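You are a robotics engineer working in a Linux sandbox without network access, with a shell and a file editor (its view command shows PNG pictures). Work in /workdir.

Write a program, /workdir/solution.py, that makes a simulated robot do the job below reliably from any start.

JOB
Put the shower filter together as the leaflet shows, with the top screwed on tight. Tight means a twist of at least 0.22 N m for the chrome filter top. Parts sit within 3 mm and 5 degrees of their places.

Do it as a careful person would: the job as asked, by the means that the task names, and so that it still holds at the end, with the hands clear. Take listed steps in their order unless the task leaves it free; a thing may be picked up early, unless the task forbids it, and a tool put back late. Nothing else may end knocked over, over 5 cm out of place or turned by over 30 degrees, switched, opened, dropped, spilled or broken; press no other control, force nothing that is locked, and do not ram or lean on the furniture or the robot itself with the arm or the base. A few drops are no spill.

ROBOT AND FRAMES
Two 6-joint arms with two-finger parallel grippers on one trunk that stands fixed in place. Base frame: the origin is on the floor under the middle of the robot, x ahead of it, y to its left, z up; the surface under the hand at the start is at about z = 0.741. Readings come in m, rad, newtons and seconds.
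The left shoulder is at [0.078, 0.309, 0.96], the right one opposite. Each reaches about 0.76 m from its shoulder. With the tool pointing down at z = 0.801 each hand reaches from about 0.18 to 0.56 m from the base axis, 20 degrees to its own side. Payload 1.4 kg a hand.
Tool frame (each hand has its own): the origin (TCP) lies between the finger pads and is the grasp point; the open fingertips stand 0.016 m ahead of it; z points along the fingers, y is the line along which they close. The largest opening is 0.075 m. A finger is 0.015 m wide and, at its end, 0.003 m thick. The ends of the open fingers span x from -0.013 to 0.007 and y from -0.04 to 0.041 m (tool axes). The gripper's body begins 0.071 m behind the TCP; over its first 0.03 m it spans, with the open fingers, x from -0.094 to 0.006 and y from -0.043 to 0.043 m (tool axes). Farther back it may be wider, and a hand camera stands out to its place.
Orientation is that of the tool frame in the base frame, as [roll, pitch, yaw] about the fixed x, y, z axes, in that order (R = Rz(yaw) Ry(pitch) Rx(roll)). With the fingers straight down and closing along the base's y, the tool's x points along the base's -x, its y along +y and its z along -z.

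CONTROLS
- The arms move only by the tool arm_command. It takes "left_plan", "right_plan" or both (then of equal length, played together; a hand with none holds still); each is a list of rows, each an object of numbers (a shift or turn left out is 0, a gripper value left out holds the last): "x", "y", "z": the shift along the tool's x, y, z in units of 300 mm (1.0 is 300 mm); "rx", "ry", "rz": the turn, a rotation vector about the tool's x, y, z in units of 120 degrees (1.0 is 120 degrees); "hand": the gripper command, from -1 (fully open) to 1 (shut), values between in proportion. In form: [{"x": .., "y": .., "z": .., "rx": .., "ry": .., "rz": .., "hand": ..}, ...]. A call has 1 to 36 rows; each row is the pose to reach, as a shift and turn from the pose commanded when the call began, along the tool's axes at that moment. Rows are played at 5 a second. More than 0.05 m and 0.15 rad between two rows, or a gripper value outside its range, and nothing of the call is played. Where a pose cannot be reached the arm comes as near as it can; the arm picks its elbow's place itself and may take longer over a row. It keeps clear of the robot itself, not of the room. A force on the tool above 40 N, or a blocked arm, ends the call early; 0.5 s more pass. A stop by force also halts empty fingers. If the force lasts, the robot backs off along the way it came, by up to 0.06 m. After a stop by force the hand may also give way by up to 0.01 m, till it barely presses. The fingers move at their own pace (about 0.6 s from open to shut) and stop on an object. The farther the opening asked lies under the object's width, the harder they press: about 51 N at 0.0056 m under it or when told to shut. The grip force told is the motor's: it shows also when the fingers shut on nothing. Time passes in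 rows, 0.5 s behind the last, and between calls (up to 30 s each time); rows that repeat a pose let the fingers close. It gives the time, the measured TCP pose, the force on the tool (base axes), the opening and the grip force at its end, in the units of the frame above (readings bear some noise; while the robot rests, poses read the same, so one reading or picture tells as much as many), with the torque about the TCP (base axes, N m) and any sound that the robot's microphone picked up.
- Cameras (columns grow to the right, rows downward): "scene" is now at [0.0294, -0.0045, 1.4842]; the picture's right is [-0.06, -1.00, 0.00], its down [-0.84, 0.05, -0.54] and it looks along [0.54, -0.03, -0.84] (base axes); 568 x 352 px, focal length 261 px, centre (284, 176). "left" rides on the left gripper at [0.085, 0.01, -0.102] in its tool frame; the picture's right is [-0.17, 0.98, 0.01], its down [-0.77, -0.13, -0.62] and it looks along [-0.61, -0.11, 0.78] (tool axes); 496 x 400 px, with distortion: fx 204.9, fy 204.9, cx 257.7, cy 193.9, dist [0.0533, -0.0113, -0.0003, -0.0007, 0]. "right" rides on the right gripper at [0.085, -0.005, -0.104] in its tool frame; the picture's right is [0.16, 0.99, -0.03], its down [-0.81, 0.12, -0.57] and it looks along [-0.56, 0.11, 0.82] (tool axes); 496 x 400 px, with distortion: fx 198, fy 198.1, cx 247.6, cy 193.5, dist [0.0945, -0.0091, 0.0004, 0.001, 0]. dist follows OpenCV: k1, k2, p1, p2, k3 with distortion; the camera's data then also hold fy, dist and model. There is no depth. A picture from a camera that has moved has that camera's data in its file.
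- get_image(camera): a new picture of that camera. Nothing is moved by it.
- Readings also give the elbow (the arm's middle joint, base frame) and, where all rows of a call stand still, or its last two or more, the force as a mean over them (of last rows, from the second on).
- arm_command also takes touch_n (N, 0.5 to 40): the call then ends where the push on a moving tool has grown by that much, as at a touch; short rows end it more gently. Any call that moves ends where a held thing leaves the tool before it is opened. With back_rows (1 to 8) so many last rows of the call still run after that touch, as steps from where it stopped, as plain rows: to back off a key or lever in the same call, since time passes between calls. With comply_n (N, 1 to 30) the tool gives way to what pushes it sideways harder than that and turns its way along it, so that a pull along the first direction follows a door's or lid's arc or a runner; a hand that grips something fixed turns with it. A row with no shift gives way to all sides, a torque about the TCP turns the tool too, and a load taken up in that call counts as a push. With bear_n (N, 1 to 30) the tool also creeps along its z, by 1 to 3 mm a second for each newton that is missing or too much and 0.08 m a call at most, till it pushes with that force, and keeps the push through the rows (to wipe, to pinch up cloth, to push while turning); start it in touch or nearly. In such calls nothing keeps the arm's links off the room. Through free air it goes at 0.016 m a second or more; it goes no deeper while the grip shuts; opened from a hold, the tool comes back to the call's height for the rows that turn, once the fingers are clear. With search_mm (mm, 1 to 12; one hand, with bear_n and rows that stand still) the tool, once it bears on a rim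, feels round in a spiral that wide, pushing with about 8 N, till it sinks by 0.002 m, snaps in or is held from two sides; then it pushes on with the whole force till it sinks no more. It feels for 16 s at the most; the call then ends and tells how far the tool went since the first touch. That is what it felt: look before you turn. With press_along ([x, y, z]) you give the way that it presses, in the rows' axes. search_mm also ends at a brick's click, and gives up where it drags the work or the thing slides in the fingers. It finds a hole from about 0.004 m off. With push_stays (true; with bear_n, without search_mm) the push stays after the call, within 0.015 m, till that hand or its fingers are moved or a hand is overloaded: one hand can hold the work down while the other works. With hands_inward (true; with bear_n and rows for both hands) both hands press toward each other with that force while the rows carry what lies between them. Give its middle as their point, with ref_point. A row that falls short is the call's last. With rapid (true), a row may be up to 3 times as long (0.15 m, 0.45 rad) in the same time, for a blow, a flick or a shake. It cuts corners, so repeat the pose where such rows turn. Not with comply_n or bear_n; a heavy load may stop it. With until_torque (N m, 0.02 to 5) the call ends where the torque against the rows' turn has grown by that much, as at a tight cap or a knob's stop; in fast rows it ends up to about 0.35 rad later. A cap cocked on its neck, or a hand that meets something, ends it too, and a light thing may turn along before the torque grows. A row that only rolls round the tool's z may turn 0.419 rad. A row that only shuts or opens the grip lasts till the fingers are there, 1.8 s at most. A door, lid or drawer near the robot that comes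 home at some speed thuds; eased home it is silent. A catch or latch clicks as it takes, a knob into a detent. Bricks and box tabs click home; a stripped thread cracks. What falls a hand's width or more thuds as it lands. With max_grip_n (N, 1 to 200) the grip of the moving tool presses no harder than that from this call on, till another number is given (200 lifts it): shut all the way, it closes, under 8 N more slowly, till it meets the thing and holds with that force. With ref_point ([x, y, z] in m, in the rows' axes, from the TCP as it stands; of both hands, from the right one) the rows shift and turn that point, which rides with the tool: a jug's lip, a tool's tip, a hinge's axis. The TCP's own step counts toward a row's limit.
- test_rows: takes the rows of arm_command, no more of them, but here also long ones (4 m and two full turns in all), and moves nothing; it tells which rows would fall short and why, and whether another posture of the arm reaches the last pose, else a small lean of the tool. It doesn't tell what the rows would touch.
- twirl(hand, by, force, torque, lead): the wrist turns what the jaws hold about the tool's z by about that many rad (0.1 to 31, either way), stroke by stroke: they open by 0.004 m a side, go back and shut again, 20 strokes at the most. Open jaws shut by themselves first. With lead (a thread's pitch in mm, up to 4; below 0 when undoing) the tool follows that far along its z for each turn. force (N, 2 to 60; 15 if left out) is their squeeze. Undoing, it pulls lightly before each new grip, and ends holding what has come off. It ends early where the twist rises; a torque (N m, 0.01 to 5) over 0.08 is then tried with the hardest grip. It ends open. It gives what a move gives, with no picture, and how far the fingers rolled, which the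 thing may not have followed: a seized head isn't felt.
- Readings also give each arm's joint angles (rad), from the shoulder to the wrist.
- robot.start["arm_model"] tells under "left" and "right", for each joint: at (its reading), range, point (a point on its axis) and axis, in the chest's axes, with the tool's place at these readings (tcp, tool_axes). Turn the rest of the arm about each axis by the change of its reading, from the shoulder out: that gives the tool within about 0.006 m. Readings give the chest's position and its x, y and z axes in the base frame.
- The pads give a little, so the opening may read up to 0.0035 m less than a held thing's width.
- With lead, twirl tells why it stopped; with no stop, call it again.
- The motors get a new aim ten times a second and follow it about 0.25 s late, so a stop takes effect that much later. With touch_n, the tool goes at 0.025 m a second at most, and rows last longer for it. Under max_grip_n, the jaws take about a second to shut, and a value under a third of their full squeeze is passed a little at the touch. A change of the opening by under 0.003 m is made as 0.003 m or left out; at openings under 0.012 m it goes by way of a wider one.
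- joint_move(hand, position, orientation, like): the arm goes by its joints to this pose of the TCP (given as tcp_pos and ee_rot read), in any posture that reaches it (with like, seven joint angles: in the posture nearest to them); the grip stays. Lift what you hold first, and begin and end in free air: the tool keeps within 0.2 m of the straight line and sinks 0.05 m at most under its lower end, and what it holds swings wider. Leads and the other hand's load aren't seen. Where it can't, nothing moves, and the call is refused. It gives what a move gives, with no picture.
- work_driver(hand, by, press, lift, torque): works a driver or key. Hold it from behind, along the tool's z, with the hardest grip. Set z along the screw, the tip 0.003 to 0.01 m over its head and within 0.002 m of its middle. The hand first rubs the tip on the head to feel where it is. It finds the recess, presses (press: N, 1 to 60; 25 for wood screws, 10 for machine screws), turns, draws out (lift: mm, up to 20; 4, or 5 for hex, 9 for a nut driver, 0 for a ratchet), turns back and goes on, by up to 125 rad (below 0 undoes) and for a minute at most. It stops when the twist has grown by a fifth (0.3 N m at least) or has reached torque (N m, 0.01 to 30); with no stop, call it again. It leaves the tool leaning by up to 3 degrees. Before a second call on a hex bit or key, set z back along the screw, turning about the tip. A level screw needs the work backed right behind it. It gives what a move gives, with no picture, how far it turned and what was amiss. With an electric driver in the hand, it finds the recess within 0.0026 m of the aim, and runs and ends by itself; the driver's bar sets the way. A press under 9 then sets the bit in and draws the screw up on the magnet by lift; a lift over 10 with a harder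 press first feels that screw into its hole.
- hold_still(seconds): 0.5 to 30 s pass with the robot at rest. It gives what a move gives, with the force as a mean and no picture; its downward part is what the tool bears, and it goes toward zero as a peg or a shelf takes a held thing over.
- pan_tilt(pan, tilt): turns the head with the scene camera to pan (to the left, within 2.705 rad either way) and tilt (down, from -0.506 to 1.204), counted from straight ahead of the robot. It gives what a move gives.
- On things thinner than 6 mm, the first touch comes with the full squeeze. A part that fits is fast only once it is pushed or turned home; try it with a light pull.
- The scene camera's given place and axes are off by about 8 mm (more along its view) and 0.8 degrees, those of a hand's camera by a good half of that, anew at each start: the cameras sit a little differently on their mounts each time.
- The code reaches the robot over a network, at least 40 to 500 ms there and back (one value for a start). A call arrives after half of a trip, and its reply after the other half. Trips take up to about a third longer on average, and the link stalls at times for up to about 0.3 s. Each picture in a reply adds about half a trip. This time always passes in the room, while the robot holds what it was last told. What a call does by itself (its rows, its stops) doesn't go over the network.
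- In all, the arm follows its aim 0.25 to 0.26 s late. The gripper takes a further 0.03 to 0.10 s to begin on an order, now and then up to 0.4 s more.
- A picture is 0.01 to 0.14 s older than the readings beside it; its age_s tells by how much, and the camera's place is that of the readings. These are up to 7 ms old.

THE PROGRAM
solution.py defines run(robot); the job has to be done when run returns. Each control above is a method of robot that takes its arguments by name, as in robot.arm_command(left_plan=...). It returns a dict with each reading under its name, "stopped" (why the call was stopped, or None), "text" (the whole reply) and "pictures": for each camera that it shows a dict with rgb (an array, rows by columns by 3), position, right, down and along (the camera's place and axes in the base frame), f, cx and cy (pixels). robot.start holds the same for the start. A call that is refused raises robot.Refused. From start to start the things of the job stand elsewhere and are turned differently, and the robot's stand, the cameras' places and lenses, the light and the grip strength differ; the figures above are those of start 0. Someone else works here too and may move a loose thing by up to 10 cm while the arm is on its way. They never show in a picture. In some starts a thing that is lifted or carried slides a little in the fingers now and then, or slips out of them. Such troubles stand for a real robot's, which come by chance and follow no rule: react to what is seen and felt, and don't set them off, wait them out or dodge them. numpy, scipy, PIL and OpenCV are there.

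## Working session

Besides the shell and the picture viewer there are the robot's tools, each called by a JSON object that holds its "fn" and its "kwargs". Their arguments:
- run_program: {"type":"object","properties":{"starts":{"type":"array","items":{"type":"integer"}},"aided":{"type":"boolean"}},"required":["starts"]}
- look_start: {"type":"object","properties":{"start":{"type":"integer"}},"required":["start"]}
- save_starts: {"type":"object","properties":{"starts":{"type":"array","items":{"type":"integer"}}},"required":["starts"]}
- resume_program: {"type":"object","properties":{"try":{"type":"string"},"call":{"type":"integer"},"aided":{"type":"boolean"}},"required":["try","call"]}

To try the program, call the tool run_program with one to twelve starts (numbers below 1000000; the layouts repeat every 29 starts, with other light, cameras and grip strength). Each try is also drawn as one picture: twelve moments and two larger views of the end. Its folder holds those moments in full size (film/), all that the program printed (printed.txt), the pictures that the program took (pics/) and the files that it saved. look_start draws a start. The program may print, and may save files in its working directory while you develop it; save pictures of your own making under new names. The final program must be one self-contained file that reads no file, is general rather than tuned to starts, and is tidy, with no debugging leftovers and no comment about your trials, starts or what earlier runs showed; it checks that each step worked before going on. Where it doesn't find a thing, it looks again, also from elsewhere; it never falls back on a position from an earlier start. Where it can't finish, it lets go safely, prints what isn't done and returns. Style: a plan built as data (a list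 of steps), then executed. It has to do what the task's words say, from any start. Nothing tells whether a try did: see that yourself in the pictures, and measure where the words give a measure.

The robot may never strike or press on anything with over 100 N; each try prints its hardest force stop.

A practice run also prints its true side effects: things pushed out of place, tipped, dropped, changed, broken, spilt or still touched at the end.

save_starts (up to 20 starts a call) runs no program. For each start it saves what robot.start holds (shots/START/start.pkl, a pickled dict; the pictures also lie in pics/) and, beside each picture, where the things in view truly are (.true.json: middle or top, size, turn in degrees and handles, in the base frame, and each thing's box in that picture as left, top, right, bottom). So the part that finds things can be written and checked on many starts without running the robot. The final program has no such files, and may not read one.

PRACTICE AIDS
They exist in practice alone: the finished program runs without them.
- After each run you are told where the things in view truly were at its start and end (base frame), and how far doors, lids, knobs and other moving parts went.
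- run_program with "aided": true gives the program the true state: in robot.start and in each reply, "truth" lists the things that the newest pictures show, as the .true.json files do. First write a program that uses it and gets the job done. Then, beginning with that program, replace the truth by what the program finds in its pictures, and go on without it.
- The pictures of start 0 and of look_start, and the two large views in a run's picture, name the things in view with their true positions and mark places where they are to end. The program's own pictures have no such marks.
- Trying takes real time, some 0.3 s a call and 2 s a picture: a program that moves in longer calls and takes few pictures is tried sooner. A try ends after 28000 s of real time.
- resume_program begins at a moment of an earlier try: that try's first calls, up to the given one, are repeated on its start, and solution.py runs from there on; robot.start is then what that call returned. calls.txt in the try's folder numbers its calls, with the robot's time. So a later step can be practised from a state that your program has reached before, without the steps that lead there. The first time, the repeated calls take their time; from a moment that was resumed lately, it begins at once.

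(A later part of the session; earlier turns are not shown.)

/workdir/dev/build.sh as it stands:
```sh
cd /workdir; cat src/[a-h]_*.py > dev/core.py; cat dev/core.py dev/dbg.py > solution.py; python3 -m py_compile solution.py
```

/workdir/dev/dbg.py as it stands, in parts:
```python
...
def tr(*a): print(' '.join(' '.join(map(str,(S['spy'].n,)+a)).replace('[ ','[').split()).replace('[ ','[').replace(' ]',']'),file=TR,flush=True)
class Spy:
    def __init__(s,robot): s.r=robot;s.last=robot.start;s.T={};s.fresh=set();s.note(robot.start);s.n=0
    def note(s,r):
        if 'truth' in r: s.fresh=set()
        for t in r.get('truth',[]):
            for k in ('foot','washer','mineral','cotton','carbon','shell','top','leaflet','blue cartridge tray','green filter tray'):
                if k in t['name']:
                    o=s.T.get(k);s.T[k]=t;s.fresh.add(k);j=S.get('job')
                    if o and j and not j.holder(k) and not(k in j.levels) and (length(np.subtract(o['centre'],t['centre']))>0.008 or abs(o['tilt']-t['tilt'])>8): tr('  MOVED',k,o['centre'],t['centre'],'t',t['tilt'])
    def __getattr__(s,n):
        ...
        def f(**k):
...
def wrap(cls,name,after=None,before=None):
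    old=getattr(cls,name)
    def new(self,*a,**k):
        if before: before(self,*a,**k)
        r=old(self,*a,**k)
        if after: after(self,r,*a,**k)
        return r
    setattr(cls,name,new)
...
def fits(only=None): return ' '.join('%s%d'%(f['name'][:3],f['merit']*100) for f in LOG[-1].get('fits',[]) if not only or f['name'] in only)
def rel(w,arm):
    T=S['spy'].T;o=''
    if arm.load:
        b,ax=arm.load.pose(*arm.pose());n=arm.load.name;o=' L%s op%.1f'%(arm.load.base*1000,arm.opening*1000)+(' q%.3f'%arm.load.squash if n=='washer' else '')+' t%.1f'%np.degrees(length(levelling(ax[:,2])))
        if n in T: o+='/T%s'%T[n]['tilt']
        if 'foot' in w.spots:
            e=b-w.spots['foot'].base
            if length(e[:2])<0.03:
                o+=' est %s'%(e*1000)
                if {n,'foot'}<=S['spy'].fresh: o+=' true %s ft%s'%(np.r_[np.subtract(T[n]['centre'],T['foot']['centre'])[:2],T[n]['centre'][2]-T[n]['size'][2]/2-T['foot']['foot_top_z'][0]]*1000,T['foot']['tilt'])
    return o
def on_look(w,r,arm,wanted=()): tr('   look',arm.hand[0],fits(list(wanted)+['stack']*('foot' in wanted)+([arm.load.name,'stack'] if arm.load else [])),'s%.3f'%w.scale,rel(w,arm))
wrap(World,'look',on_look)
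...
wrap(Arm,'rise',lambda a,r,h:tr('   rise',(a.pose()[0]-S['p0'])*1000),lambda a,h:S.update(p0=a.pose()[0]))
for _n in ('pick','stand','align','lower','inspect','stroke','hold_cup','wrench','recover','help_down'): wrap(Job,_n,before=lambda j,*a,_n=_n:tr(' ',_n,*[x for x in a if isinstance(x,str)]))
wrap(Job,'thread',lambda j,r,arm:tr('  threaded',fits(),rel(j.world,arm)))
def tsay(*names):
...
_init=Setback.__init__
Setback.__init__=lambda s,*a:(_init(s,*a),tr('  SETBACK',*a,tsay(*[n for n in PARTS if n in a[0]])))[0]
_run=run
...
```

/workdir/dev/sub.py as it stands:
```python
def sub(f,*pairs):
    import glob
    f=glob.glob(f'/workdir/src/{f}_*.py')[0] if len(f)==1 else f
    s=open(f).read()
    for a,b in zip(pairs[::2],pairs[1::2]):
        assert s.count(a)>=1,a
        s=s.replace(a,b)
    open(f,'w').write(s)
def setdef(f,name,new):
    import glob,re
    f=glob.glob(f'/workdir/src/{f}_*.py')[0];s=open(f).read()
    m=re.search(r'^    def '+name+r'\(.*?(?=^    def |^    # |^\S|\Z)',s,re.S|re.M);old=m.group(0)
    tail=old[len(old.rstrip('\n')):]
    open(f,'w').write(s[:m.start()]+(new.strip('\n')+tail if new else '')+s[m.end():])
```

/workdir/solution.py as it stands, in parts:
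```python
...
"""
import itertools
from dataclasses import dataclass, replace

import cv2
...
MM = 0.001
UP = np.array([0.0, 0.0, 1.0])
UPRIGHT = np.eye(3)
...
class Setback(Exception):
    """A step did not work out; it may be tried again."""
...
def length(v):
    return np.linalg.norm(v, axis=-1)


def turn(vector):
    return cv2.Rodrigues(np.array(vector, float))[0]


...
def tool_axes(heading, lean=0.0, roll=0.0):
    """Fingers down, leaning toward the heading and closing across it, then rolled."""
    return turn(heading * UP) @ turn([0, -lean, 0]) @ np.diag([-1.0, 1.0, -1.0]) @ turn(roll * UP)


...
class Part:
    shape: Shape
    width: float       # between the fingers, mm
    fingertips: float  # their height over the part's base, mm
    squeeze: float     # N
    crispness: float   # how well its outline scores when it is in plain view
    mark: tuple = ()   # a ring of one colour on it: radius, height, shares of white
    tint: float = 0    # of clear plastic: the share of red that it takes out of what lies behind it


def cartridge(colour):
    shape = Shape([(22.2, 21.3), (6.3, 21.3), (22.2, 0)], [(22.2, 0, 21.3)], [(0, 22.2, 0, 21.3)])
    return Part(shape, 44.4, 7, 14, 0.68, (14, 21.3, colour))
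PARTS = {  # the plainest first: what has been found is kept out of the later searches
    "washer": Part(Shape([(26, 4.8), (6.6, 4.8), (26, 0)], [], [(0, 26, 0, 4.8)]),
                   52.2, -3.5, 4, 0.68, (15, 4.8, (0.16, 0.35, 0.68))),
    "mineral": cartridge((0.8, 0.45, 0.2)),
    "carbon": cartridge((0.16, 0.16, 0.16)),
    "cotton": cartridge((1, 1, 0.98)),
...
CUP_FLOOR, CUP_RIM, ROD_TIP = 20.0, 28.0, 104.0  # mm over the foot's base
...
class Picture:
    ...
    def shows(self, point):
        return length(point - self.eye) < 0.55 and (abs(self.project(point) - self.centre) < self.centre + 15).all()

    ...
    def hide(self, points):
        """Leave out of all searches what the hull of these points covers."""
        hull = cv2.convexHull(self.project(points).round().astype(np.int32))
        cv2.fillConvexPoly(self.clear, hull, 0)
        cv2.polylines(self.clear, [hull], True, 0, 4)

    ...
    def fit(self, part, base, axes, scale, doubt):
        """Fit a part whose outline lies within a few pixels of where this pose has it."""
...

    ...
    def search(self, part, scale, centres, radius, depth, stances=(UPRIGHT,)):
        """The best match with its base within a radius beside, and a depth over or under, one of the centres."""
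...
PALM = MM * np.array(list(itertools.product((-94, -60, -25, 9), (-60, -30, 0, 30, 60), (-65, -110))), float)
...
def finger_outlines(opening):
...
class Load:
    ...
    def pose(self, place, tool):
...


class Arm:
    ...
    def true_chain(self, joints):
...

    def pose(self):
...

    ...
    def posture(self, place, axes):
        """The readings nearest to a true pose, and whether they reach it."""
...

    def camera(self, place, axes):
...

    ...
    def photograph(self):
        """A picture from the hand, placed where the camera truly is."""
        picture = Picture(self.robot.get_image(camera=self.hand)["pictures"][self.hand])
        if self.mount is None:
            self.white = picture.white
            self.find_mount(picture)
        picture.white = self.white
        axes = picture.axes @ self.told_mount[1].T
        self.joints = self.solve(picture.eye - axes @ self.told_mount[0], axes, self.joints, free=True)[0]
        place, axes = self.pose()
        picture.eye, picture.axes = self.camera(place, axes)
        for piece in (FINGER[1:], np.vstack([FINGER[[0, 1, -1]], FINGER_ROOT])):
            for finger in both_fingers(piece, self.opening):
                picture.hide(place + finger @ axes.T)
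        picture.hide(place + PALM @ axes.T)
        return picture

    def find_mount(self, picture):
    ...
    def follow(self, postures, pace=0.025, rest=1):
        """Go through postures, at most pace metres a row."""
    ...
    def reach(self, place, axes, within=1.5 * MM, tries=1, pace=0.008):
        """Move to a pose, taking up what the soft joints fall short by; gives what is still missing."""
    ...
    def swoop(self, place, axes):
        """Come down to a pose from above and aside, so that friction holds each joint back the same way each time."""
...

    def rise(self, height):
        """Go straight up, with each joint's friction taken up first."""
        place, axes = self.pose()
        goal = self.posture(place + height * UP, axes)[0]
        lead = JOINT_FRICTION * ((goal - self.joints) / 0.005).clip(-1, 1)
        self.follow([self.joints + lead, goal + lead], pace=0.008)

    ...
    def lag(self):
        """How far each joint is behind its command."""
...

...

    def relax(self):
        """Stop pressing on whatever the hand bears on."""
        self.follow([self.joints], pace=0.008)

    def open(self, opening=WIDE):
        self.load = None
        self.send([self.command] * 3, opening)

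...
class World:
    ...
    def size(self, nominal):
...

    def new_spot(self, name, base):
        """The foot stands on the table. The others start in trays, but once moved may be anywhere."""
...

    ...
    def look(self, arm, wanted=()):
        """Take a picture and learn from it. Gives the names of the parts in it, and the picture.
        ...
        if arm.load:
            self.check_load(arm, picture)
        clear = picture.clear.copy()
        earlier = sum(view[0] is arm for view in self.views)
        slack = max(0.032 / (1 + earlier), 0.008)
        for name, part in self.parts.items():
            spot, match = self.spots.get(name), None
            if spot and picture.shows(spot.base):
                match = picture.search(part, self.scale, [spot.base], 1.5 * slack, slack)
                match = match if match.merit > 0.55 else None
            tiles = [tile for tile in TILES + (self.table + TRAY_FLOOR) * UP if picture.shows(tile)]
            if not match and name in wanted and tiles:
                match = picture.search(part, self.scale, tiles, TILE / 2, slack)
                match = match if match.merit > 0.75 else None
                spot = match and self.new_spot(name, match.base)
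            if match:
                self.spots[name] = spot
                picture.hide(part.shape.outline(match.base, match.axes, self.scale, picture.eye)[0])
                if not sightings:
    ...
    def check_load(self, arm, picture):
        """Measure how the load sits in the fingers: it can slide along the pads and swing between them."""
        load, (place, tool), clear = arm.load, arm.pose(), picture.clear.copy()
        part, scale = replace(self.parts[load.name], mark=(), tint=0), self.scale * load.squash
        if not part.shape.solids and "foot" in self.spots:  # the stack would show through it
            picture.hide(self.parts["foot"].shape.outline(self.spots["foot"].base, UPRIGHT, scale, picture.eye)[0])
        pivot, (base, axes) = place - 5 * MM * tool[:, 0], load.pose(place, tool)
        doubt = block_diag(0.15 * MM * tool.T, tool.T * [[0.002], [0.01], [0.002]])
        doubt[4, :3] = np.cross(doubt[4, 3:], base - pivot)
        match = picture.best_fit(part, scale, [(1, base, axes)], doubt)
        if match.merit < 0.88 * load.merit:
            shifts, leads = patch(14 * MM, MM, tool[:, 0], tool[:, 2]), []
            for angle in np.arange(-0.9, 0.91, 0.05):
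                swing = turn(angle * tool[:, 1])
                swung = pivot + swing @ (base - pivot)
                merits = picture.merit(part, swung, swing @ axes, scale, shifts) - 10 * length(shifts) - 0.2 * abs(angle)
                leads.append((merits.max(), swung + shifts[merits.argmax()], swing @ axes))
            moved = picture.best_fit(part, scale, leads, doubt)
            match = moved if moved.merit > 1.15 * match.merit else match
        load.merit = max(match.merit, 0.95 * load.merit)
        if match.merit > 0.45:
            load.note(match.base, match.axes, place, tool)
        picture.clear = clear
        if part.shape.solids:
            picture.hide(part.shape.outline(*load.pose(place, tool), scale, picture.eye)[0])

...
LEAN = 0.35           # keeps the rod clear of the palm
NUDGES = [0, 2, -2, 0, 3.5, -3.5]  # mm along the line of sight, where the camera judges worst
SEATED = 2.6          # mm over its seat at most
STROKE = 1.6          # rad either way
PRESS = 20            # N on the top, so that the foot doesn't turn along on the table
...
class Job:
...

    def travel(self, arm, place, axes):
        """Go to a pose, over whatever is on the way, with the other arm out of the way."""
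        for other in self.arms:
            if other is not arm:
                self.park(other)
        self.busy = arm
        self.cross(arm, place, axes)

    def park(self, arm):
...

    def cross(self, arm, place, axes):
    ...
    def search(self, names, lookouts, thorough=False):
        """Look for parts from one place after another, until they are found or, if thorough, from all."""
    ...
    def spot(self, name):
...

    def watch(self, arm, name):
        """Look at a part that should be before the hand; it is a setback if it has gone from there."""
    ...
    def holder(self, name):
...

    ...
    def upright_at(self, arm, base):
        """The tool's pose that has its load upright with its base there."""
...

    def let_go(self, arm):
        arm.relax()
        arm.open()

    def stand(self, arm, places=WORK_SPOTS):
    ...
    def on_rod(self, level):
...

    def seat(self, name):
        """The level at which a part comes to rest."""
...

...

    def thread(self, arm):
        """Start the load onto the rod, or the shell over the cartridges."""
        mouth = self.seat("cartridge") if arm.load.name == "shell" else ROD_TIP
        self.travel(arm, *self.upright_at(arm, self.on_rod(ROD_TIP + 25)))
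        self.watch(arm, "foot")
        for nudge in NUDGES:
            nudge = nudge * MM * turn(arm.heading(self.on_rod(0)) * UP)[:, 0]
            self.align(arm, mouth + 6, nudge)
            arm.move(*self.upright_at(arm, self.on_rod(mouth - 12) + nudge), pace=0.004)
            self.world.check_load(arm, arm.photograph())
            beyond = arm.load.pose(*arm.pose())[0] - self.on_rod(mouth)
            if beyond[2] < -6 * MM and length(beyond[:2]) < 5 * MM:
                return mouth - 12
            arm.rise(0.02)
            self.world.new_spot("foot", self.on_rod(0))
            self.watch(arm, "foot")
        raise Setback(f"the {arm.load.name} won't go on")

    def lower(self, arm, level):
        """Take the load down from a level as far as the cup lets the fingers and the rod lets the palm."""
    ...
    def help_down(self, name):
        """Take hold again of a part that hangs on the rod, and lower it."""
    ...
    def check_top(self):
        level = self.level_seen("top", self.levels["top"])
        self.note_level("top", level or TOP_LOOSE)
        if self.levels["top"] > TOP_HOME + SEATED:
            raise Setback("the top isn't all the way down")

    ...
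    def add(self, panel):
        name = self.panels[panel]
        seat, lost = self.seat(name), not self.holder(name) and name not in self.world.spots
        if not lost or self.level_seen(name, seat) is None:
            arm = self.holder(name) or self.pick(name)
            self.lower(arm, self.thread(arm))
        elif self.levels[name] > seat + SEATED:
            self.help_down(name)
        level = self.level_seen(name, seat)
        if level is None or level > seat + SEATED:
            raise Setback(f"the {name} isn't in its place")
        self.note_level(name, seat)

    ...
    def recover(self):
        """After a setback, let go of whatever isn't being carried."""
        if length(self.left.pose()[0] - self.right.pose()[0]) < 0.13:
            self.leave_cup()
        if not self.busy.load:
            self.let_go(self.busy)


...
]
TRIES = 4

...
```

```bash
cd /workdir && cat > dev/e1.py <<'E'
exec(open('dev/sub.py').read())
sub('b','''what lies behind it
''','''what lies behind it

    def colourless(self):
        return replace(self, mark=(), tint=0)
''','52.2, -3.5, 4,','52.2, -4.5, 4,')
sub('f','replace(self.parts[load.name], mark=(), tint=0)','self.parts[load.name].colourless()',
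'''                match = picture.search(part, self.scale, [spot.base], 1.5 * slack, slack)
                match = match if match.merit > 0.55 else None
''','''                shaded = part.mark and length(spot.base - arm.pose()[0]) < 0.07
                match = picture.search(part.colourless() if shaded else part, self.scale, [spot.base], 1.5 * slack, slack)
                match = match if match.merit > (0.45 if shaded else 0.55) else None
''','''        if arm.load:
            self.check_load(arm, picture)
''','''        for other in self.arms:
            if other is not arm and picture.shows(other.pose()[0]):
                other.hide_in(picture)
        if arm.load:
            self.check_load(arm, picture)
''','np.arange(-0.9, 0.91, 0.05)','np.arange(-0.8, 0.81, 0.05)')
sub('e','''        place, axes = self.pose()
        picture.eye, picture.axes = self.camera(place, axes)
        for piece''','''        picture.eye, picture.axes = self.camera(*self.pose())
        self.hide_in(picture)
        return picture

    def hide_in(self, picture):
        place, axes = self.pose()
        for piece''','''        picture.hide(place + PALM @ axes.T)
        return picture
''','''        picture.hide(place + PALM @ axes.T)
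''')
sub('a','import itertools\n','import itertools\nfrom contextlib import suppress\n')
setdef('g','help_down','')
sub('g','''        elif self.levels[name] > seat + SEATED:
            self.help_down(name)
''','','level > seat + SEATED:','level > seat + 5:','TOP_HOME + SEATED','TOP_HOME + 2.6','SEATED = 2.6          # mm over its seat at most\n','',
'NUDGES = [0, 2, -2, 0, 3.5, -3.5]  # mm along the line of sight, where the camera judges worst\n','',
'''        for other in self.arms:
            if other is not arm:
                self.park(other)
''','''        self.park(self.other(arm))
''','''    def travel(self''','''    def other(self, arm):
        return self.right if arm is self.left else self.left

    def travel(self''','''        arm.relax()
        arm.open()
''','''        arm.relax()
        arm.open()
''','self.lower(arm, self.thread(arm))','''if self.thread(arm):
                self.lower(arm)
            self.let_go(arm)''')
setdef('e','relax','''
    def relax(self):
        """Stop pressing on whatever the hand bears on."""
        with suppress(Setback):
            self.follow([self.joints], pace=0.008)
''')
setdef('g','align','''
    def gap_seen(self, viewer, picture, arm, level):
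        """The way from a load's base to a level of the rod, true across this picture's line of sight."""
        load, scale, near = arm.load, self.world.scale, np.diag(np.repeat([MM, 0.01], 3))
        foot = picture.fit(self.world.parts["foot"], self.on_rod(0), UPRIGHT, scale, near)
        goal = foot.base + self.world.size(level) * foot.axes[:, 2] if foot.merit > 0.55 else self.on_rod(level)
        base, axes = load.pose(*arm.pose())
        if viewer is not arm:
            centres = base + np.arange(-6, 7, 2)[:, None] * MM * UP
            match = picture.search(PARTS[load.name].colourless(), scale * load.squash, centres, 7 * MM, 0, [axes])
            base = match.base if match.merit > 0.35 else base
        return goal - base, base - picture.eye

    def gap(self, arm, level):
        """The same from both hands' cameras, which see the rod from two sides."""
        other = self.other(arm)
        own, own_ray = self.gap_seen(arm, self.world.look(arm)[1], arm, level)
        gap, ray = self.gap_seen(other, self.watch(other, "foot"), arm, level)
        across = np.cross(UP, own_ray)
        return gap + ray * ((own - gap) @ across) / (ray @ across)

    def shifted(self, arm, shift):
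        return self.upright_at(arm, arm.load.pose(*arm.pose())[0] + shift)

    def align(self, arm, level):
        """Hold the load upright over the rod; gives the gap that is left."""
        gap = self.gap(arm, level)
        for attempt in range(7):
            place, axes = self.shifted(arm, gap)
            arm.swoop(place, axes)
            arm.trim = arm.trim + 0.8 * (place - arm.pose()[0])
            gap = self.gap(arm, level)
            if length(gap[:2]) < (0.6 + 0.1 * attempt) * MM and abs(gap[2]) < 3.5 * MM:
                break
        return gap
''')
setdef('g','thread','''
    def thread(self, arm):
        """Start the load onto the rod, or the shell over the cartridges; tells whether it slides freely."""
        name, other = arm.load.name, self.other(arm)
        mouth = self.seat("cartridge") if name == "shell" else ROD_TIP
        self.travel(arm, *self.upright_at(arm, self.on_rod(ROD_TIP + 20)))
        heading = other.heading(self.on_rod(0))
        self.cross(other, self.on_rod(0) + turn(heading * UP) @ [-0.16, 0, 0.14], tool_axes(heading, 0.35))
        for _ in range(4):
            arm.sink(8 * MM - self.align(arm, mouth + 5)[2] + self.world.size(5), pace=0.004)
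            self.world.new_spot("foot", self.on_rod(0))
            gap = self.gap(arm, mouth)
            free = gap[2] > 3.5 * MM
            if length(gap[:2]) < 3.5 * MM and (free or name == "washer"):  # rubber that catches drops when let go
                return free
            arm.rise(0.02)
            self.world.new_spot("foot", self.on_rod(0))
        raise Setback(f"the {name} won't go on")
''')
setdef('g','lower','''
    def lower(self, arm):
        """Take the load down as far as it slides, the cup lets the fingers and the rod lets the palm."""
        (place, tool), axes = arm.pose(), self.shifted(arm, 0)[1]
        depth = min(arm.load.pose(place, tool)[0][2] - self.on_rod(self.seat(arm.load.name))[2],
                    (place + finger_outlines(arm.opening)[0] @ tool.T)[:, 2].min() - self.on_rod(CUP_RIM + 2)[2],
                    place[2] + 0.062 - self.on_rod(ROD_TIP)[2])
        for down in np.linspace(0, depth, 2 + int(abs(depth) / 0.012))[1:]:
            if arm.reach(place - down * UP, axes, pace=0.005)[2] < -5 * MM:
                break
''')
sub('e','''    def rise(self''','''    def sink(self, depth, pace):
        """Go on straight down from the commanded pose."""
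        place, axes = self.true_chain(self.joints + self.lag())[:2]
        self.follow([self.posture(place - depth * UP, axes)[0]], pace)

    def rise(self''')
sub('g','''        if not self.busy.load:
            self.let_go(self.busy)
''','''        self.busy.relax()
        if not self.busy.load:
            self.busy.open()
''')
sub('h','TRIES = 4','TRIES = 5')
sub('dev/dbg.py',",'help_down'","","wrap(Job,'thread',lambda j,r,arm:tr('  threaded',fits(),rel(j.world,arm)))",
"""wrap(Job,'thread',lambda j,r,arm:tr('  threaded',r))
wrap(Job,'gap',lambda j,r,arm,level:(S.update(quiet=0),tr('   gap',' '.join('%s%d'%(f['name'][:3],f['merit']*100) for l in LOG[-2:] for f in l.get('fits',[]) if f['name'] in(arm.load.name,'foot','stack')),'see',(j.world.size(level)*UP-r)*1000,rel(j.world,arm))),lambda *a:S.update(quiet=1))""",
"def on_look(w,r,arm,wanted=()): tr(","def on_look(w,r,arm,wanted=()): S.get('quiet') or tr(",
"(_init(s,*a),","(_init(s,*a),S.update(quiet=0),",
"if o and j and not j.holder(k)","if o and j and k in j.world.spots and any(j.world.spots[k] is x.spot for v in j.world.views for x in v[2].values())")
E
python3 dev/e1.py && sh dev/build.sh && echo 'PLAN=PLAN[:7]' >> solution.py
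```

```text
(no output)
```

{"fn": "run_program", "kwargs": {"starts": [0,1,3,4], "aided": true}}

```text
start 0: the program ran to its end; ended at 332 s after 171 calls; force stops 0; side effects: none; picture: runs/027_start0/film.png
truly, at the start (base frame, m): chrome filter foot middle [0.483, -0.078, 0.792], turned -14.0 degrees; blue sealing washer middle [0.426, -0.225, 0.756], turned 79.0 degrees; mineral cartridge middle [0.532, 0.115, 0.757], turned 45.0 degrees; cotton cartridge middle [0.569, 0.185, 0.757], turned -63.0 degrees; carbon cartridge middle [0.591, 0.098, 0.757], turned -172.0 degrees; clear filter shell middle [0.531, -0.222, 0.779], turned 162.0 degrees; chrome filter top middle [0.423, -0.32, 0.765], turned -21.0 degrees; green filter tray middle [0.468, -0.271, 0.747], turned -90.0 degrees
truly, at the end (base frame, m): chrome filter foot middle [0.321, -0.004, 0.792], turned 7.0 degrees; blue sealing washer middle [0.321, -0.005, 0.762], turned 116.0 degrees; mineral cartridge middle [0.321, -0.004, 0.775], turned 17.0 degrees; cotton cartridge middle [0.321, -0.005, 0.796], turned -100.0 degrees; carbon cartridge middle [0.591, 0.098, 0.757], turned -172.0 degrees; clear filter shell middle [0.531, -0.222, 0.779], turned 162.0 degrees; chrome filter top middle [0.423, -0.32, 0.765], turned -21.0 degrees; blue cartridge tray middle [0.571, 0.15, 0.747], turned -115.0 degrees; green filter tray middle [0.468, -0.271, 0.747], turned -90.0 degrees
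The filter is together and its top is tight.

start 1: the program ran to its end; ended at 280 s after 167 calls; force stops 0; side effects: none; picture: runs/027_start1/film.png
truly, at the start (base frame, m): chrome filter foot middle [0.506, 0.047, 0.791], turned 20.0 degrees; blue sealing washer middle [0.44, -0.167, 0.751], turned -58.0 degrees; cotton cartridge middle [0.476, 0.162, 0.753], turned 87.0 degrees; carbon cartridge middle [0.543, 0.197, 0.753], turned -45.0 degrees; mineral cartridge middle [0.451, 0.218, 0.753], turned 73.0 degrees; clear filter shell middle [0.515, -0.147, 0.777], turned 133.0 degrees; chrome filter top middle [0.431, -0.253, 0.761], turned 65.0 degrees; green filter tray middle [0.485, -0.207, 0.742], turned -82.0 degrees; blue cartridge tray middle [0.512, 0.212, 0.742], turned -78.0 degrees
truly, at the end (base frame, m): chrome filter foot middle [0.33, 0.008, 0.791], turned 1.0 degrees; blue sealing washer middle [0.33, 0.008, 0.759], turned -4.0 degrees; cotton cartridge middle [0.33, 0.008, 0.773], turned 81.0 degrees; carbon cartridge middle [0.33, 0.008, 0.795], turned -81.0 degrees; clear filter shell middle [0.515, -0.147, 0.777], turned 133.0 degrees; chrome filter top middle [0.457, -0.237, 0.761], turned 63.0 degrees; blue cartridge tray middle [0.512, 0.212, 0.742], turned -78.0 degrees; green filter tray middle [0.485, -0.207, 0.742], turned -82.0 degrees; filter leaflet middle [0.738, -0.048, 0.859], turned -100.0 degrees
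The filter is together and its top is tight.

start 3: the program ran to its end; ended at 327 s after 165 calls; force stops 0; side effects: none; picture: runs/027_start3/film.png
truly, at the start (base frame, m): chrome filter foot middle [0.461, 0.029, 0.799], turned 6.0 degrees; blue sealing washer middle [0.527, -0.159, 0.761], turned 86.0 degrees; carbon cartridge middle [0.545, 0.235, 0.763], turned -12.0 degrees; mineral cartridge middle [0.432, 0.272, 0.763], turned -157.0 degrees; cotton cartridge middle [0.522, 0.305, 0.763], turned -135.0 degrees; clear filter shell middle [0.54, -0.256, 0.786], turned -176.0 degrees; chrome filter top middle [0.631, -0.244, 0.771], turned 128.0 degrees; blue cartridge tray middle [0.494, 0.239, 0.752], turned -74.0 degrees
truly, at the end (base frame, m): chrome filter foot middle [0.334, 0.002, 0.799], turned -8.0 degrees; blue sealing washer middle [0.334, 0.002, 0.768], turned 122.0 degrees; carbon cartridge middle [0.334, 0.001, 0.782], turned -42.0 degrees; mineral cartridge middle [0.334, 0.001, 0.804], turned 160.0 degrees; cotton cartridge middle [0.522, 0.305, 0.763], turned -135.0 degrees; clear filter shell middle [0.54, -0.256, 0.786], turned -176.0 degrees; chrome filter top middle [0.631, -0.244, 0.771], turned 128.0 degrees; blue cartridge tray middle [0.494, 0.239, 0.752], turned -73.0 degrees; green filter tray middle [0.572, -0.197, 0.752], turned -79.0 degrees
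The filter is together and its top is tight.

start 4: the program ran to its end; ended at 280 s after 165 calls; force stops 0; side effects: none; picture: runs/027_start4/film.png
truly, at the start (base frame, m): chrome filter foot middle [0.436, 0.085, 0.798], turned 76.0 degrees; blue sealing washer middle [0.435, -0.03, 0.762], turned -51.0 degrees; mineral cartridge middle [0.421, 0.274, 0.763], turned 37.0 degrees; cotton cartridge middle [0.386, 0.363, 0.763], turned 149.0 degrees; carbon cartridge middle [0.488, 0.348, 0.763], turned 176.0 degrees; clear filter shell middle [0.503, -0.032, 0.785], turned 115.0 degrees; chrome filter top middle [0.551, -0.097, 0.771], turned -16.0 degrees; blue cartridge tray middle [0.431, 0.333, 0.753], turned -64.0 degrees; filter leaflet middle [0.719, 0.134, 0.876], turned -88.0 degrees; green filter tray middle [0.491, -0.063, 0.753], turned -73.0 degrees
truly, at the end (base frame, m): chrome filter foot middle [0.325, 0.003, 0.798], turned 57.0 degrees; blue sealing washer middle [0.325, 0.003, 0.768], turned -26.0 degrees; mineral cartridge middle [0.326, 0.003, 0.781], turned -5.0 degrees; cotton cartridge middle [0.326, 0.003, 0.802], turned 86.0 degrees; carbon cartridge middle [0.488, 0.348, 0.763], turned 176.0 degrees; clear filter shell middle [0.503, -0.032, 0.785], turned 115.0 degrees; chrome filter top middle [0.551, -0.097, 0.771], turned -16.0 degrees; green filter tray middle [0.491, -0.063, 0.753], turned -73.0 degrees; blue cartridge tray middle [0.431, 0.333, 0.753], turned -64.0 degrees; filter leaflet middle [0.719, 0.134, 0.876], turned -88.0 degrees
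The filter is together and its top is tight.
```

```bash
cd /workdir; for s in 0 1 3 4; do echo == $s; grep -E "gap|threaded|level|MOVED|SETB|END" runs/027_start$s/trace.txt | sed -E 's/ L\[[^]]*\] op[0-9.]*//; s/ q[0-9.]* / /; s/ y-?[0-9.]+ foo.*//; s/END.*scale/END/' | cut -c1-150 | awk '{if($2=="gap"&&!p){p=1;next} if($2!="gap")p=0; print}'; done
```

```text
== 0
68 gap was86 foo110 foo100 was47 see [-1.9 3. 107.2] t0.9/T1 est [-2.2 1.5 108.1] true [-2. 3. 105.5] ft0
71 gap was87 foo105 foo101 was47 see [0.2 0.5 105.4] t0.4/T1 est [-0.2 -0.6 106.5] true [0. 0. 103.5] ft0
74 gap was78 foo106 foo101 was40 see [1. -0.1 91.6] t0.5/T1 est [0.8 -0.4 92.9] true [1. 0. 90.5] ft0
74 threaded True
85 level washer 20.5 seat 20.0 was[0. 0. 19.] t0
107 gap min96 sta134 sta118 min54 see [1.2 -0.2 106.1] t0.4/T0 est [1.7 0.1 107.6] true [1. 0. 105.5] ft0
110 gap min97 sta133 sta121 min56 see [1.7 0.6 104.7] t0.4/T0 est [2.1 0.9 106.7] true [1. 0. 104.5] ft0
113 gap min100 sta135 sta119 min60 see [-1.3 1.2 105.5] t0.3/T0 est [-0.4 1.3 106.9] true [-1. 1. 105.5] ft0
116 gap min97 sta133 sta117 min54 see [1.6 -1.8 104.4] t0.4/T0 est [2.2 -1.6 106.] true [1. -2. 104.5] ft0
119 gap min100 sta134 sta118 min57 see [-0.5 0.7 103.7] t0.2/T0 est [0.2 0.7 104.9] true [-1. 0. 103.5] ft0
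122 gap min100 sta130 sta121 min56 see [-0.9 0.5 92.4] t0.6/T0 est [-0.1 0.3 93.3] true [-1. 0. 92.5] ft0
122 threaded True
133 level mineral 24.3 seat 24.8 min[0. 0. 24.] t0
153 gap cot87 sta141 sta117 cot39 see [1.6 -0.3 107.6] t0.8/T0 est [2. 0.3 108.2] true [2. -1. 106.5] ft0
156 gap cot83 sta134 sta112 cot37 see [0.7 0.2 104.7] t0.5/T0 est [0.9 0.8 105.7] true [1. -1. 103.5] ft0
159 gap cot83 sta138 sta115 cot37 see [0.1 -0.1 104.8] t0.4/T0 est [-0. 1.1 106.2] true [0. 0. 104.5] ft0
162 gap cot87 sta135 sta111 cot46 see [0.3 -0.5 90.4] t0.6/T0 est [0.4 0.5 92.2] true [0. -1. 90.5] ft0
162 threaded True
171 level cotton 46.1 seat 46.1 cot[0. -1. 45.] t0
171 END was[0. -1. 19.] t0 y116.0 min[0. 0. 24.] t0 y17.0 car[270. 102. 6.] t0 y-172.0 cot[0. -1. 45.] t0
== 1
50 MOVED top [0.431, -0.253, 0.761] [0.457, -0.237, 0.761] t 0
71 gap was92 foo108 foo96 was54 see [-0.7 1.9 114.1] t0.7/T2 est [1. 1.3 117.5] true [-2. 3. 114.5] ft0
74 gap was93 foo112 foo96 was52 see [0.6 1.1 114.6] t0.6/T2 est [1.9 0.4 117.2] true [-1. 2. 115.5] ft0
77 gap was91 foo115 foo96 was55 see [-0.1 0.1 111.8] t0.6/T2 est [0.6 0.1 114.3] true [-1. 1. 112.5] ft0
80 gap was39 was76 foo114 foo96 was49 see [1. -0.9 103.] t4.7/T6 est [2.2 -0.2 105.8] true [0. 0. 103.5] ft0
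80 threaded True
88 level washer 23.0 seat 20.0 was[0. 0. 21.] t0
110 gap cot97 sta129 sta119 cot55 see [2.1 -1.2 114.4] t0.6/T0 est [1.6 -0.8 115.2] true [2. -1. 115.] ft0
113 gap cot95 sta132 sta120 cot53 see [0.7 0. 114.8] t0.7/T0 est [0.3 0. 115.3] true [0. 0. 115.] ft0
116 gap cot94 sta131 sta114 cot56 see [-0.1 1. 98.1] t0.5/T0 est [-0.7 0.4 98.9] true [0. 1. 98.] ft0
116 threaded True
128 level cotton 24.8 seat 24.8 cot[0. 0. 26.] t0
148 gap car84 sta155 sta126 car61 see [1.8 0.7 115.7] t0.6/T0 est [1.8 0.3 115.5] true [2. 1. 115.] ft0
151 gap car89 sta156 sta126 car55 see [-0.4 -1. 113.5] t0.4/T0 est [-0.5 -1.2 113.1] true [-1. -1. 113.] ft0
154 gap car88 sta154 sta126 car57 see [0.7 -0.3 113.] t0.4/T0 est [0.7 -0.5 112.4] true [0. -1. 112.] ft0
157 gap car96 sta147 sta120 car58 see [0.6 -0.4 98.9] t0.3/T0 est [-0.1 -0.7 99.] true [0. 0. 99.] ft0
157 threaded True
167 level carbon 46.6 seat 46.1 car[0. 0. 48.] t0
167 END was[0. 0. 21.] t0 y-4.0 min[121. 210. 6.] t0 y73.0 car[0. 0. 48.] t0 y-81.0 cot[0. 0. 26.] t0
== 3
71 gap was73 was73 foo109 foo102 was57 see [-0.9 3.8 115.2] t0.7/T0 est [0.3 2.7 117.4] true [-2. 4. 115.5] ft0
74 gap was78 foo108 foo104 was52 see [0.7 0.1 110.1] t0.8/T0 est [1.6 -0.5 111.7] true [0. 0. 110.5] ft0
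77 gap was64 was66 foo106 foo112 was49 see [0.2 -0.8 95.7] t0.8/T1 est [0.8 -0.7 96.4] true [-1. -1. 95.5] ft0
77 threaded True
88 level washer 19.5 seat 20.0 was[0. 0. 20.] t0
109 gap car70 car70 sta109 sta107 car64 see [1.6 -0.2 112.9] t0.2/T1 est [0.7 -0.4 114.7] true [1. -1. 112.] ft0
112 gap car69 car69 sta107 sta106 car64 see [0.1 -0. 110.7] t0.2/T1 est [-0.5 -0.5 112.1] true [-1. -1. 110.] ft0
115 gap car71 car71 sta115 sta115 car64 see [-0.1 -0.3 95.4] t0.1/T1 est [-0.6 -0.6 96.8] true [-1. -1. 95.] ft0
115 threaded True
126 level carbon 25.3 seat 24.8 car[0. -1. 25.] t0
146 gap min88 sta101 sta111 min65 see [2. 0.6 111.] t0.2/T1 est [1.1 1. 112.3] true [1. 0. 110.] ft0
149 gap min91 sta107 sta111 min65 see [0.8 -1.3 111.1] t0.1/T1 est [0. -0.3 112.] true [0. -2. 110.] ft0
152 gap min90 sta101 sta108 min63 see [-0.4 -0.3 110.] t0.1/T1 est [-0.9 0.7 110.8] true [-1. -1. 109.] ft0
155 gap min88 sta98 sta108 min56 see [-0.5 0.2 96.8] t0.2/T1 est [-0.7 0.8 98.1] true [-1. -1. 96.] ft0
155 threaded True
165 level mineral 46.6 seat 46.1 min[0. -1. 47.] t0
165 END was[0. 0. 20.] t0 y122.0 min[0. -1. 47.] t0 y160.0 car[0. -1. 25.] t0 y-42.0 cot[188. 303. 6.] t0
== 4
69 gap was82 foo109 foo94 was52 see [-0.7 1.1 106.6] t0.6/T1 est [-0. -0.4 107.] true [-1. 2. 105.5] ft0
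72 gap was81 foo109 foo92 was53 see [-0.9 0.9 104.7] t0.5/T1 est [-0.4 -0.3 105.4] true [-1. 1. 104.5] ft0
75 gap was83 foo107 foo91 was52 see [0.1 -0.3 105.6] t0.7/T1 est [0.3 -1.6 105.9] true [0. 0. 104.5] ft0
78 gap was78 foo102 foo94 was50 see [1.3 -0.3 91.4] t0.8/T1 est [1.1 -0.9 91.3] true [1. 0. 90.5] ft0
78 threaded True
84 level washer 19.5 seat 20.0 was[0. -1. 19.] t0
106 gap min90 sta129 sta135 min58 see [1.8 0.9 105.3] t0.4/T1 est [0.8 2.2 107.] true [2. 0. 105.5] ft0
109 gap min94 sta134 sta134 min60 see [0.4 0.3 104.2] t0.7/T1 est [-0.4 1.5 105.8] true [0. 0. 104.5] ft0
112 gap min97 sta133 sta137 min61 see [0.1 -0.5 91.2] t1.0/T1 est [0. 0.4 92.7] true [0. -1. 91.5] ft0
112 threaded True
123 level mineral 24.8 seat 24.8 min[1. 0. 24.] t0
144 gap cot83 sta138 sta129 cot48 see [2.4 0.4 107.2] t0.2/T2 est [2.1 0.4 107.4] true [2. 0. 107.5] ft0
147 gap cot83 sta135 sta126 cot47 see [1.3 -0.4 105.3] t0.4/T1 est [1. -0.4 103.6] true [1. 0. 103.5] ft0
150 gap cot81 sta133 sta126 cot51 see [-0.9 -1. 103.8] t0.4/T1 est [-1.1 -1.2 103.3] true [-1. -1. 103.5] ft0
153 gap cot79 sta132 sta127 cot48 see [0.4 0.2 105.4] t0.3/T1 est [0.1 0.5 103.4] true [0. 0. 103.5] ft0
156 gap cot78 sta132 sta120 cot53 see [-0.2 0.2 89.5] t0.0/T1 est [0.1 0.8 89.1] true [0. 1. 88.5] ft0
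156 threaded True
165 level cotton 46.6 seat 46.1 cot[1. 0. 44.] t0
165 END was[0. 0. 19.] t0 y-26.0 min[1. 0. 23.] t0 y-5.0 car[163. 345. 6.] t0 y176.0 cot[1. 0. 44.] t0
```

```bash
cd /workdir && python3 dev/show.py c=4 s=400 027_0 71 71:was+foo 159:cot+sta 027_1 77:was+foo 027_3 74:was+foo 112:car+sta 152:min+sta 155:min+sta
```

```text
(no output)
```

View /workdir/view/a.png

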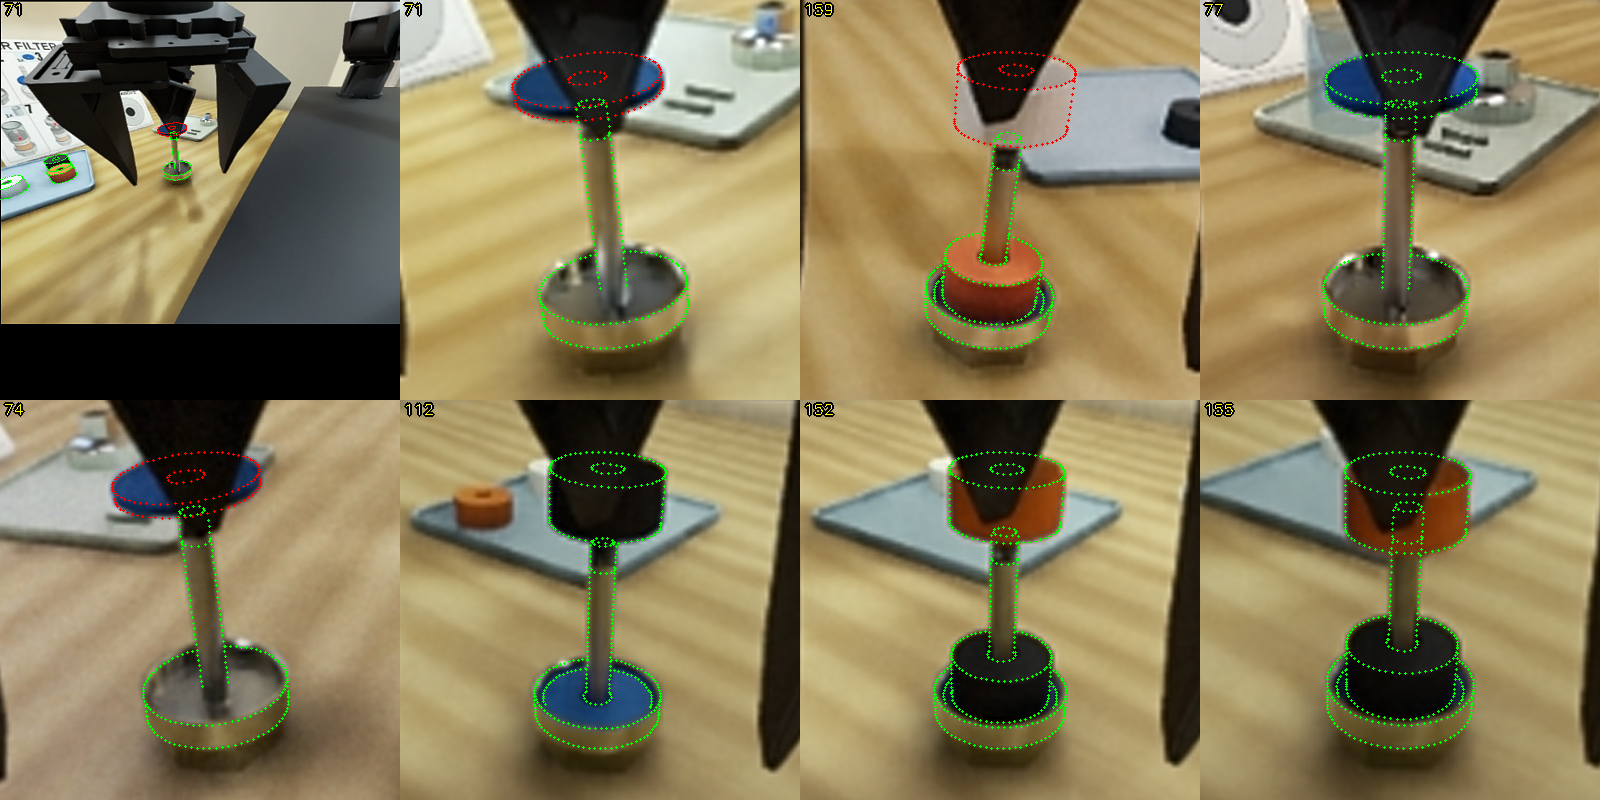

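```bash
cd /workdir && sed -i 's/match.merit > 0.35 else base/match.merit > 0.25 else base/' src/g_job.py && sh dev/build.sh && cat > dev/rep.sh <<'E'
# rep.sh RUN : short report
for d in runs/$1_start*; do echo == $d; grep -E "MOVED|SETB|END|threaded False|  >" $d/trace.txt | sed -E 's/ y-?[0-9.]+//g; s/\. / /g; s/\.\]/]/g' | cut -c1-210 | head -${2:-14}; done
E
```

```text
(no output)
```

{"fn": "run_program", "kwargs": {"starts": [2,5,8,9], "aided": true}}

```text
start 2: the program ran to its end; ended at 1029 s after 584 calls; force stops 0; side effects: none; picture: runs/028_start2/film.png
truly, at the start (base frame, m): chrome filter foot middle [0.407, -0.02, 0.788], turned -165.0 degrees; blue sealing washer middle [0.409, -0.213, 0.753], turned 55.0 degrees; carbon cartridge middle [0.574, 0.082, 0.754], turned 78.0 degrees; mineral cartridge middle [0.494, 0.116, 0.754], turned 173.0 degrees; cotton cartridge middle [0.518, 0.057, 0.754], turned -115.0 degrees; clear filter shell middle [0.475, -0.344, 0.775], turned 22.0 degrees; chrome filter top middle [0.378, -0.29, 0.761], turned 121.0 degrees; green filter tray middle [0.435, -0.268, 0.744], turned -106.0 degrees
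truly, at the end (base frame, m): chrome filter foot middle [0.273, -0.112, 0.766], turned -174.0 degrees; blue sealing washer middle [0.27, -0.084, 0.765], turned 6.0 degrees; carbon cartridge middle [0.272, -0.098, 0.765], turned 6.0 degrees; mineral cartridge middle [0.274, -0.119, 0.765], turned 6.0 degrees; cotton cartridge middle [0.276, -0.139, 0.765], turned -174.0 degrees; clear filter shell middle [0.274, -0.118, 0.765], turned 6.0 degrees; chrome filter top middle [0.278, -0.162, 0.766], turned -174.0 degrees; green filter tray middle [0.435, -0.268, 0.744], turned -106.0 degrees
put on the shell: the shell is no longer where it was
put on the shell: the shell won't go on
put on the top: the top slipped out of the fingers
run the top down its thread: the foot is no longer where it was
run the top down its thread: a pose is out of reach
run the top down its thread: the foot is no longer where it was
run the top down its thread: the foot is no longer where it was
run the top down its thread: a pose is out of reach
Not done: run the top down its thread; tighten the top; stand the filter on the table; take the hands away

start 5: the program ran to its end; ended at 733 s after 393 calls; force stops 0; side effects: none; picture: runs/028_start5/film.png
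truly, at the start (base frame, m): chrome filter foot middle [0.461, -0.041, 0.802], turned 144.0 degrees; blue sealing washer middle [0.478, -0.175, 0.762], turned -119.0 degrees; mineral cartridge middle [0.49, 0.13, 0.764], turned 82.0 degrees; cotton cartridge middle [0.569, 0.12, 0.764], turned -80.0 degrees; carbon cartridge middle [0.577, 0.193, 0.764], turned -118.0 degrees; clear filter shell middle [0.581, -0.208, 0.788], turned 82.0 degrees; chrome filter top middle [0.469, -0.27, 0.772], turned 117.0 degrees; green filter tray middle [0.524, -0.232, 0.753], turned -95.0 degrees
truly, at the end (base frame, m): chrome filter foot middle [0.315, -0.003, 0.802], turned 160.0 degrees; carbon cartridge middle [0.315, -0.002, 0.829], turned -154.0 degrees; clear filter shell middle [0.315, -0.002, 0.807], turned 120.0 degrees; chrome filter top middle [0.668, -0.225, 0.77], turned 86.0 degrees; green filter tray middle [0.523, -0.23, 0.753], turned -95.0 degrees; blue cartridge tray middle [0.536, 0.186, 0.753], turned -92.0 degrees
put on the top: the right fingers didn't get the hold they should
put on the top: the top is no longer where it was
put on the top: the top is nowhere to be seen
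put on the top: the top is nowhere to be seen
put on the top: the top is nowhere to be seen
Not done: put on the top; run the top down its thread; tighten the top; stand the filter on the table; take the hands away

start 8: the program ran to its end; ended at 636 s after 396 calls; force stops 0; side effects: none; picture: runs/028_start8/film.png
truly, at the start (base frame, m): chrome filter foot middle [0.425, -0.063, 0.787], turned -137.0 degrees; blue sealing washer middle [0.464, -0.221, 0.749], turned 77.0 degrees; carbon cartridge middle [0.618, 0.212, 0.751], turned 146.0 degrees; mineral cartridge middle [0.531, 0.196, 0.751], turned -127.0 degrees; cotton cartridge middle [0.557, 0.095, 0.751], turned -48.0 degrees; clear filter shell middle [0.567, -0.256, 0.774], turned -145.0 degrees; chrome filter top middle [0.443, -0.311, 0.759], turned -72.0 degrees; green filter tray middle [0.496, -0.281, 0.74], turned -103.0 degrees
truly, at the end (base frame, m): chrome filter foot middle [0.27, -0.109, 0.764], turned -172.0 degrees; blue sealing washer middle [0.265, -0.079, 0.764], turned 8.0 degrees; carbon cartridge middle [0.268, -0.094, 0.763], turned 8.0 degrees; mineral cartridge middle [0.271, -0.116, 0.763], turned -172.0 degrees; cotton cartridge middle [0.274, -0.138, 0.763], turned -172.0 degrees; clear filter shell middle [0.271, -0.115, 0.763], turned -172.0 degrees; chrome filter top middle [0.278, -0.162, 0.764], turned 8.0 degrees; green filter tray middle [0.496, -0.281, 0.74], turned -103.0 degrees
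put on the shell: the shell is no longer where it was
run the top down its thread: the foot is no longer where it was
run the top down its thread: a pose is out of reach
run the top down its thread: the foot is no longer where it was
run the top down its thread: the foot is no longer where it was
run the top down its thread: a pose is out of reach
Not done: run the top down its thread; tighten the top; stand the filter on the table; take the hands away

start 9: the program ran to its end; ended at 684 s after 436 calls; force stops 1, the hardest at 40 N; side effects: none; picture: runs/028_start9/film.png
truly, at the start (base frame, m): chrome filter foot middle [0.509, 0.121, 0.796], turned -102.0 degrees; blue sealing washer middle [0.496, -0.026, 0.762], turned 78.0 degrees; cotton cartridge middle [0.503, 0.393, 0.762], turned 72.0 degrees; carbon cartridge middle [0.504, 0.281, 0.762], turned -71.0 degrees; mineral cartridge middle [0.547, 0.317, 0.762], turned 33.0 degrees; clear filter shell middle [0.597, 0.001, 0.784], turned 133.0 degrees; chrome filter top middle [0.557, -0.093, 0.77], turned 104.0 degrees; blue cartridge tray middle [0.488, 0.343, 0.753], turned -83.0 degrees
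truly, at the end (base frame, m): chrome filter foot middle [0.237, 0.021, 0.796], turned -173.0 degrees; blue sealing washer middle [0.237, 0.022, 0.767], turned 50.0 degrees; cotton cartridge middle [0.237, 0.021, 0.78], turned -32.0 degrees; carbon cartridge middle [0.238, 0.021, 0.8], turned -157.0 degrees; clear filter shell middle [0.237, 0.021, 0.801], turned 71.0 degrees; chrome filter top middle [0.237, 0.021, 0.846], turned -156.0 degrees; blue cartridge tray middle [0.488, 0.343, 0.753], turned -83.0 degrees
put on the second cartridge: the carbon is no longer where it was
run the top down its thread: the foot is no longer where it was
run the top down its thread: the foot is no longer where it was
run the top down its thread: a pose is out of reach
run the top down its thread: the foot is no longer where it was
run the top down its thread: stopped in row 29 (right hand): the force on the tool passed its limit at 40 N (the readings are from after the stop); the commanded pose is now the measured one
Not done: run the top down its thread; tighten the top; stand the filter on the table; take the hands away
```

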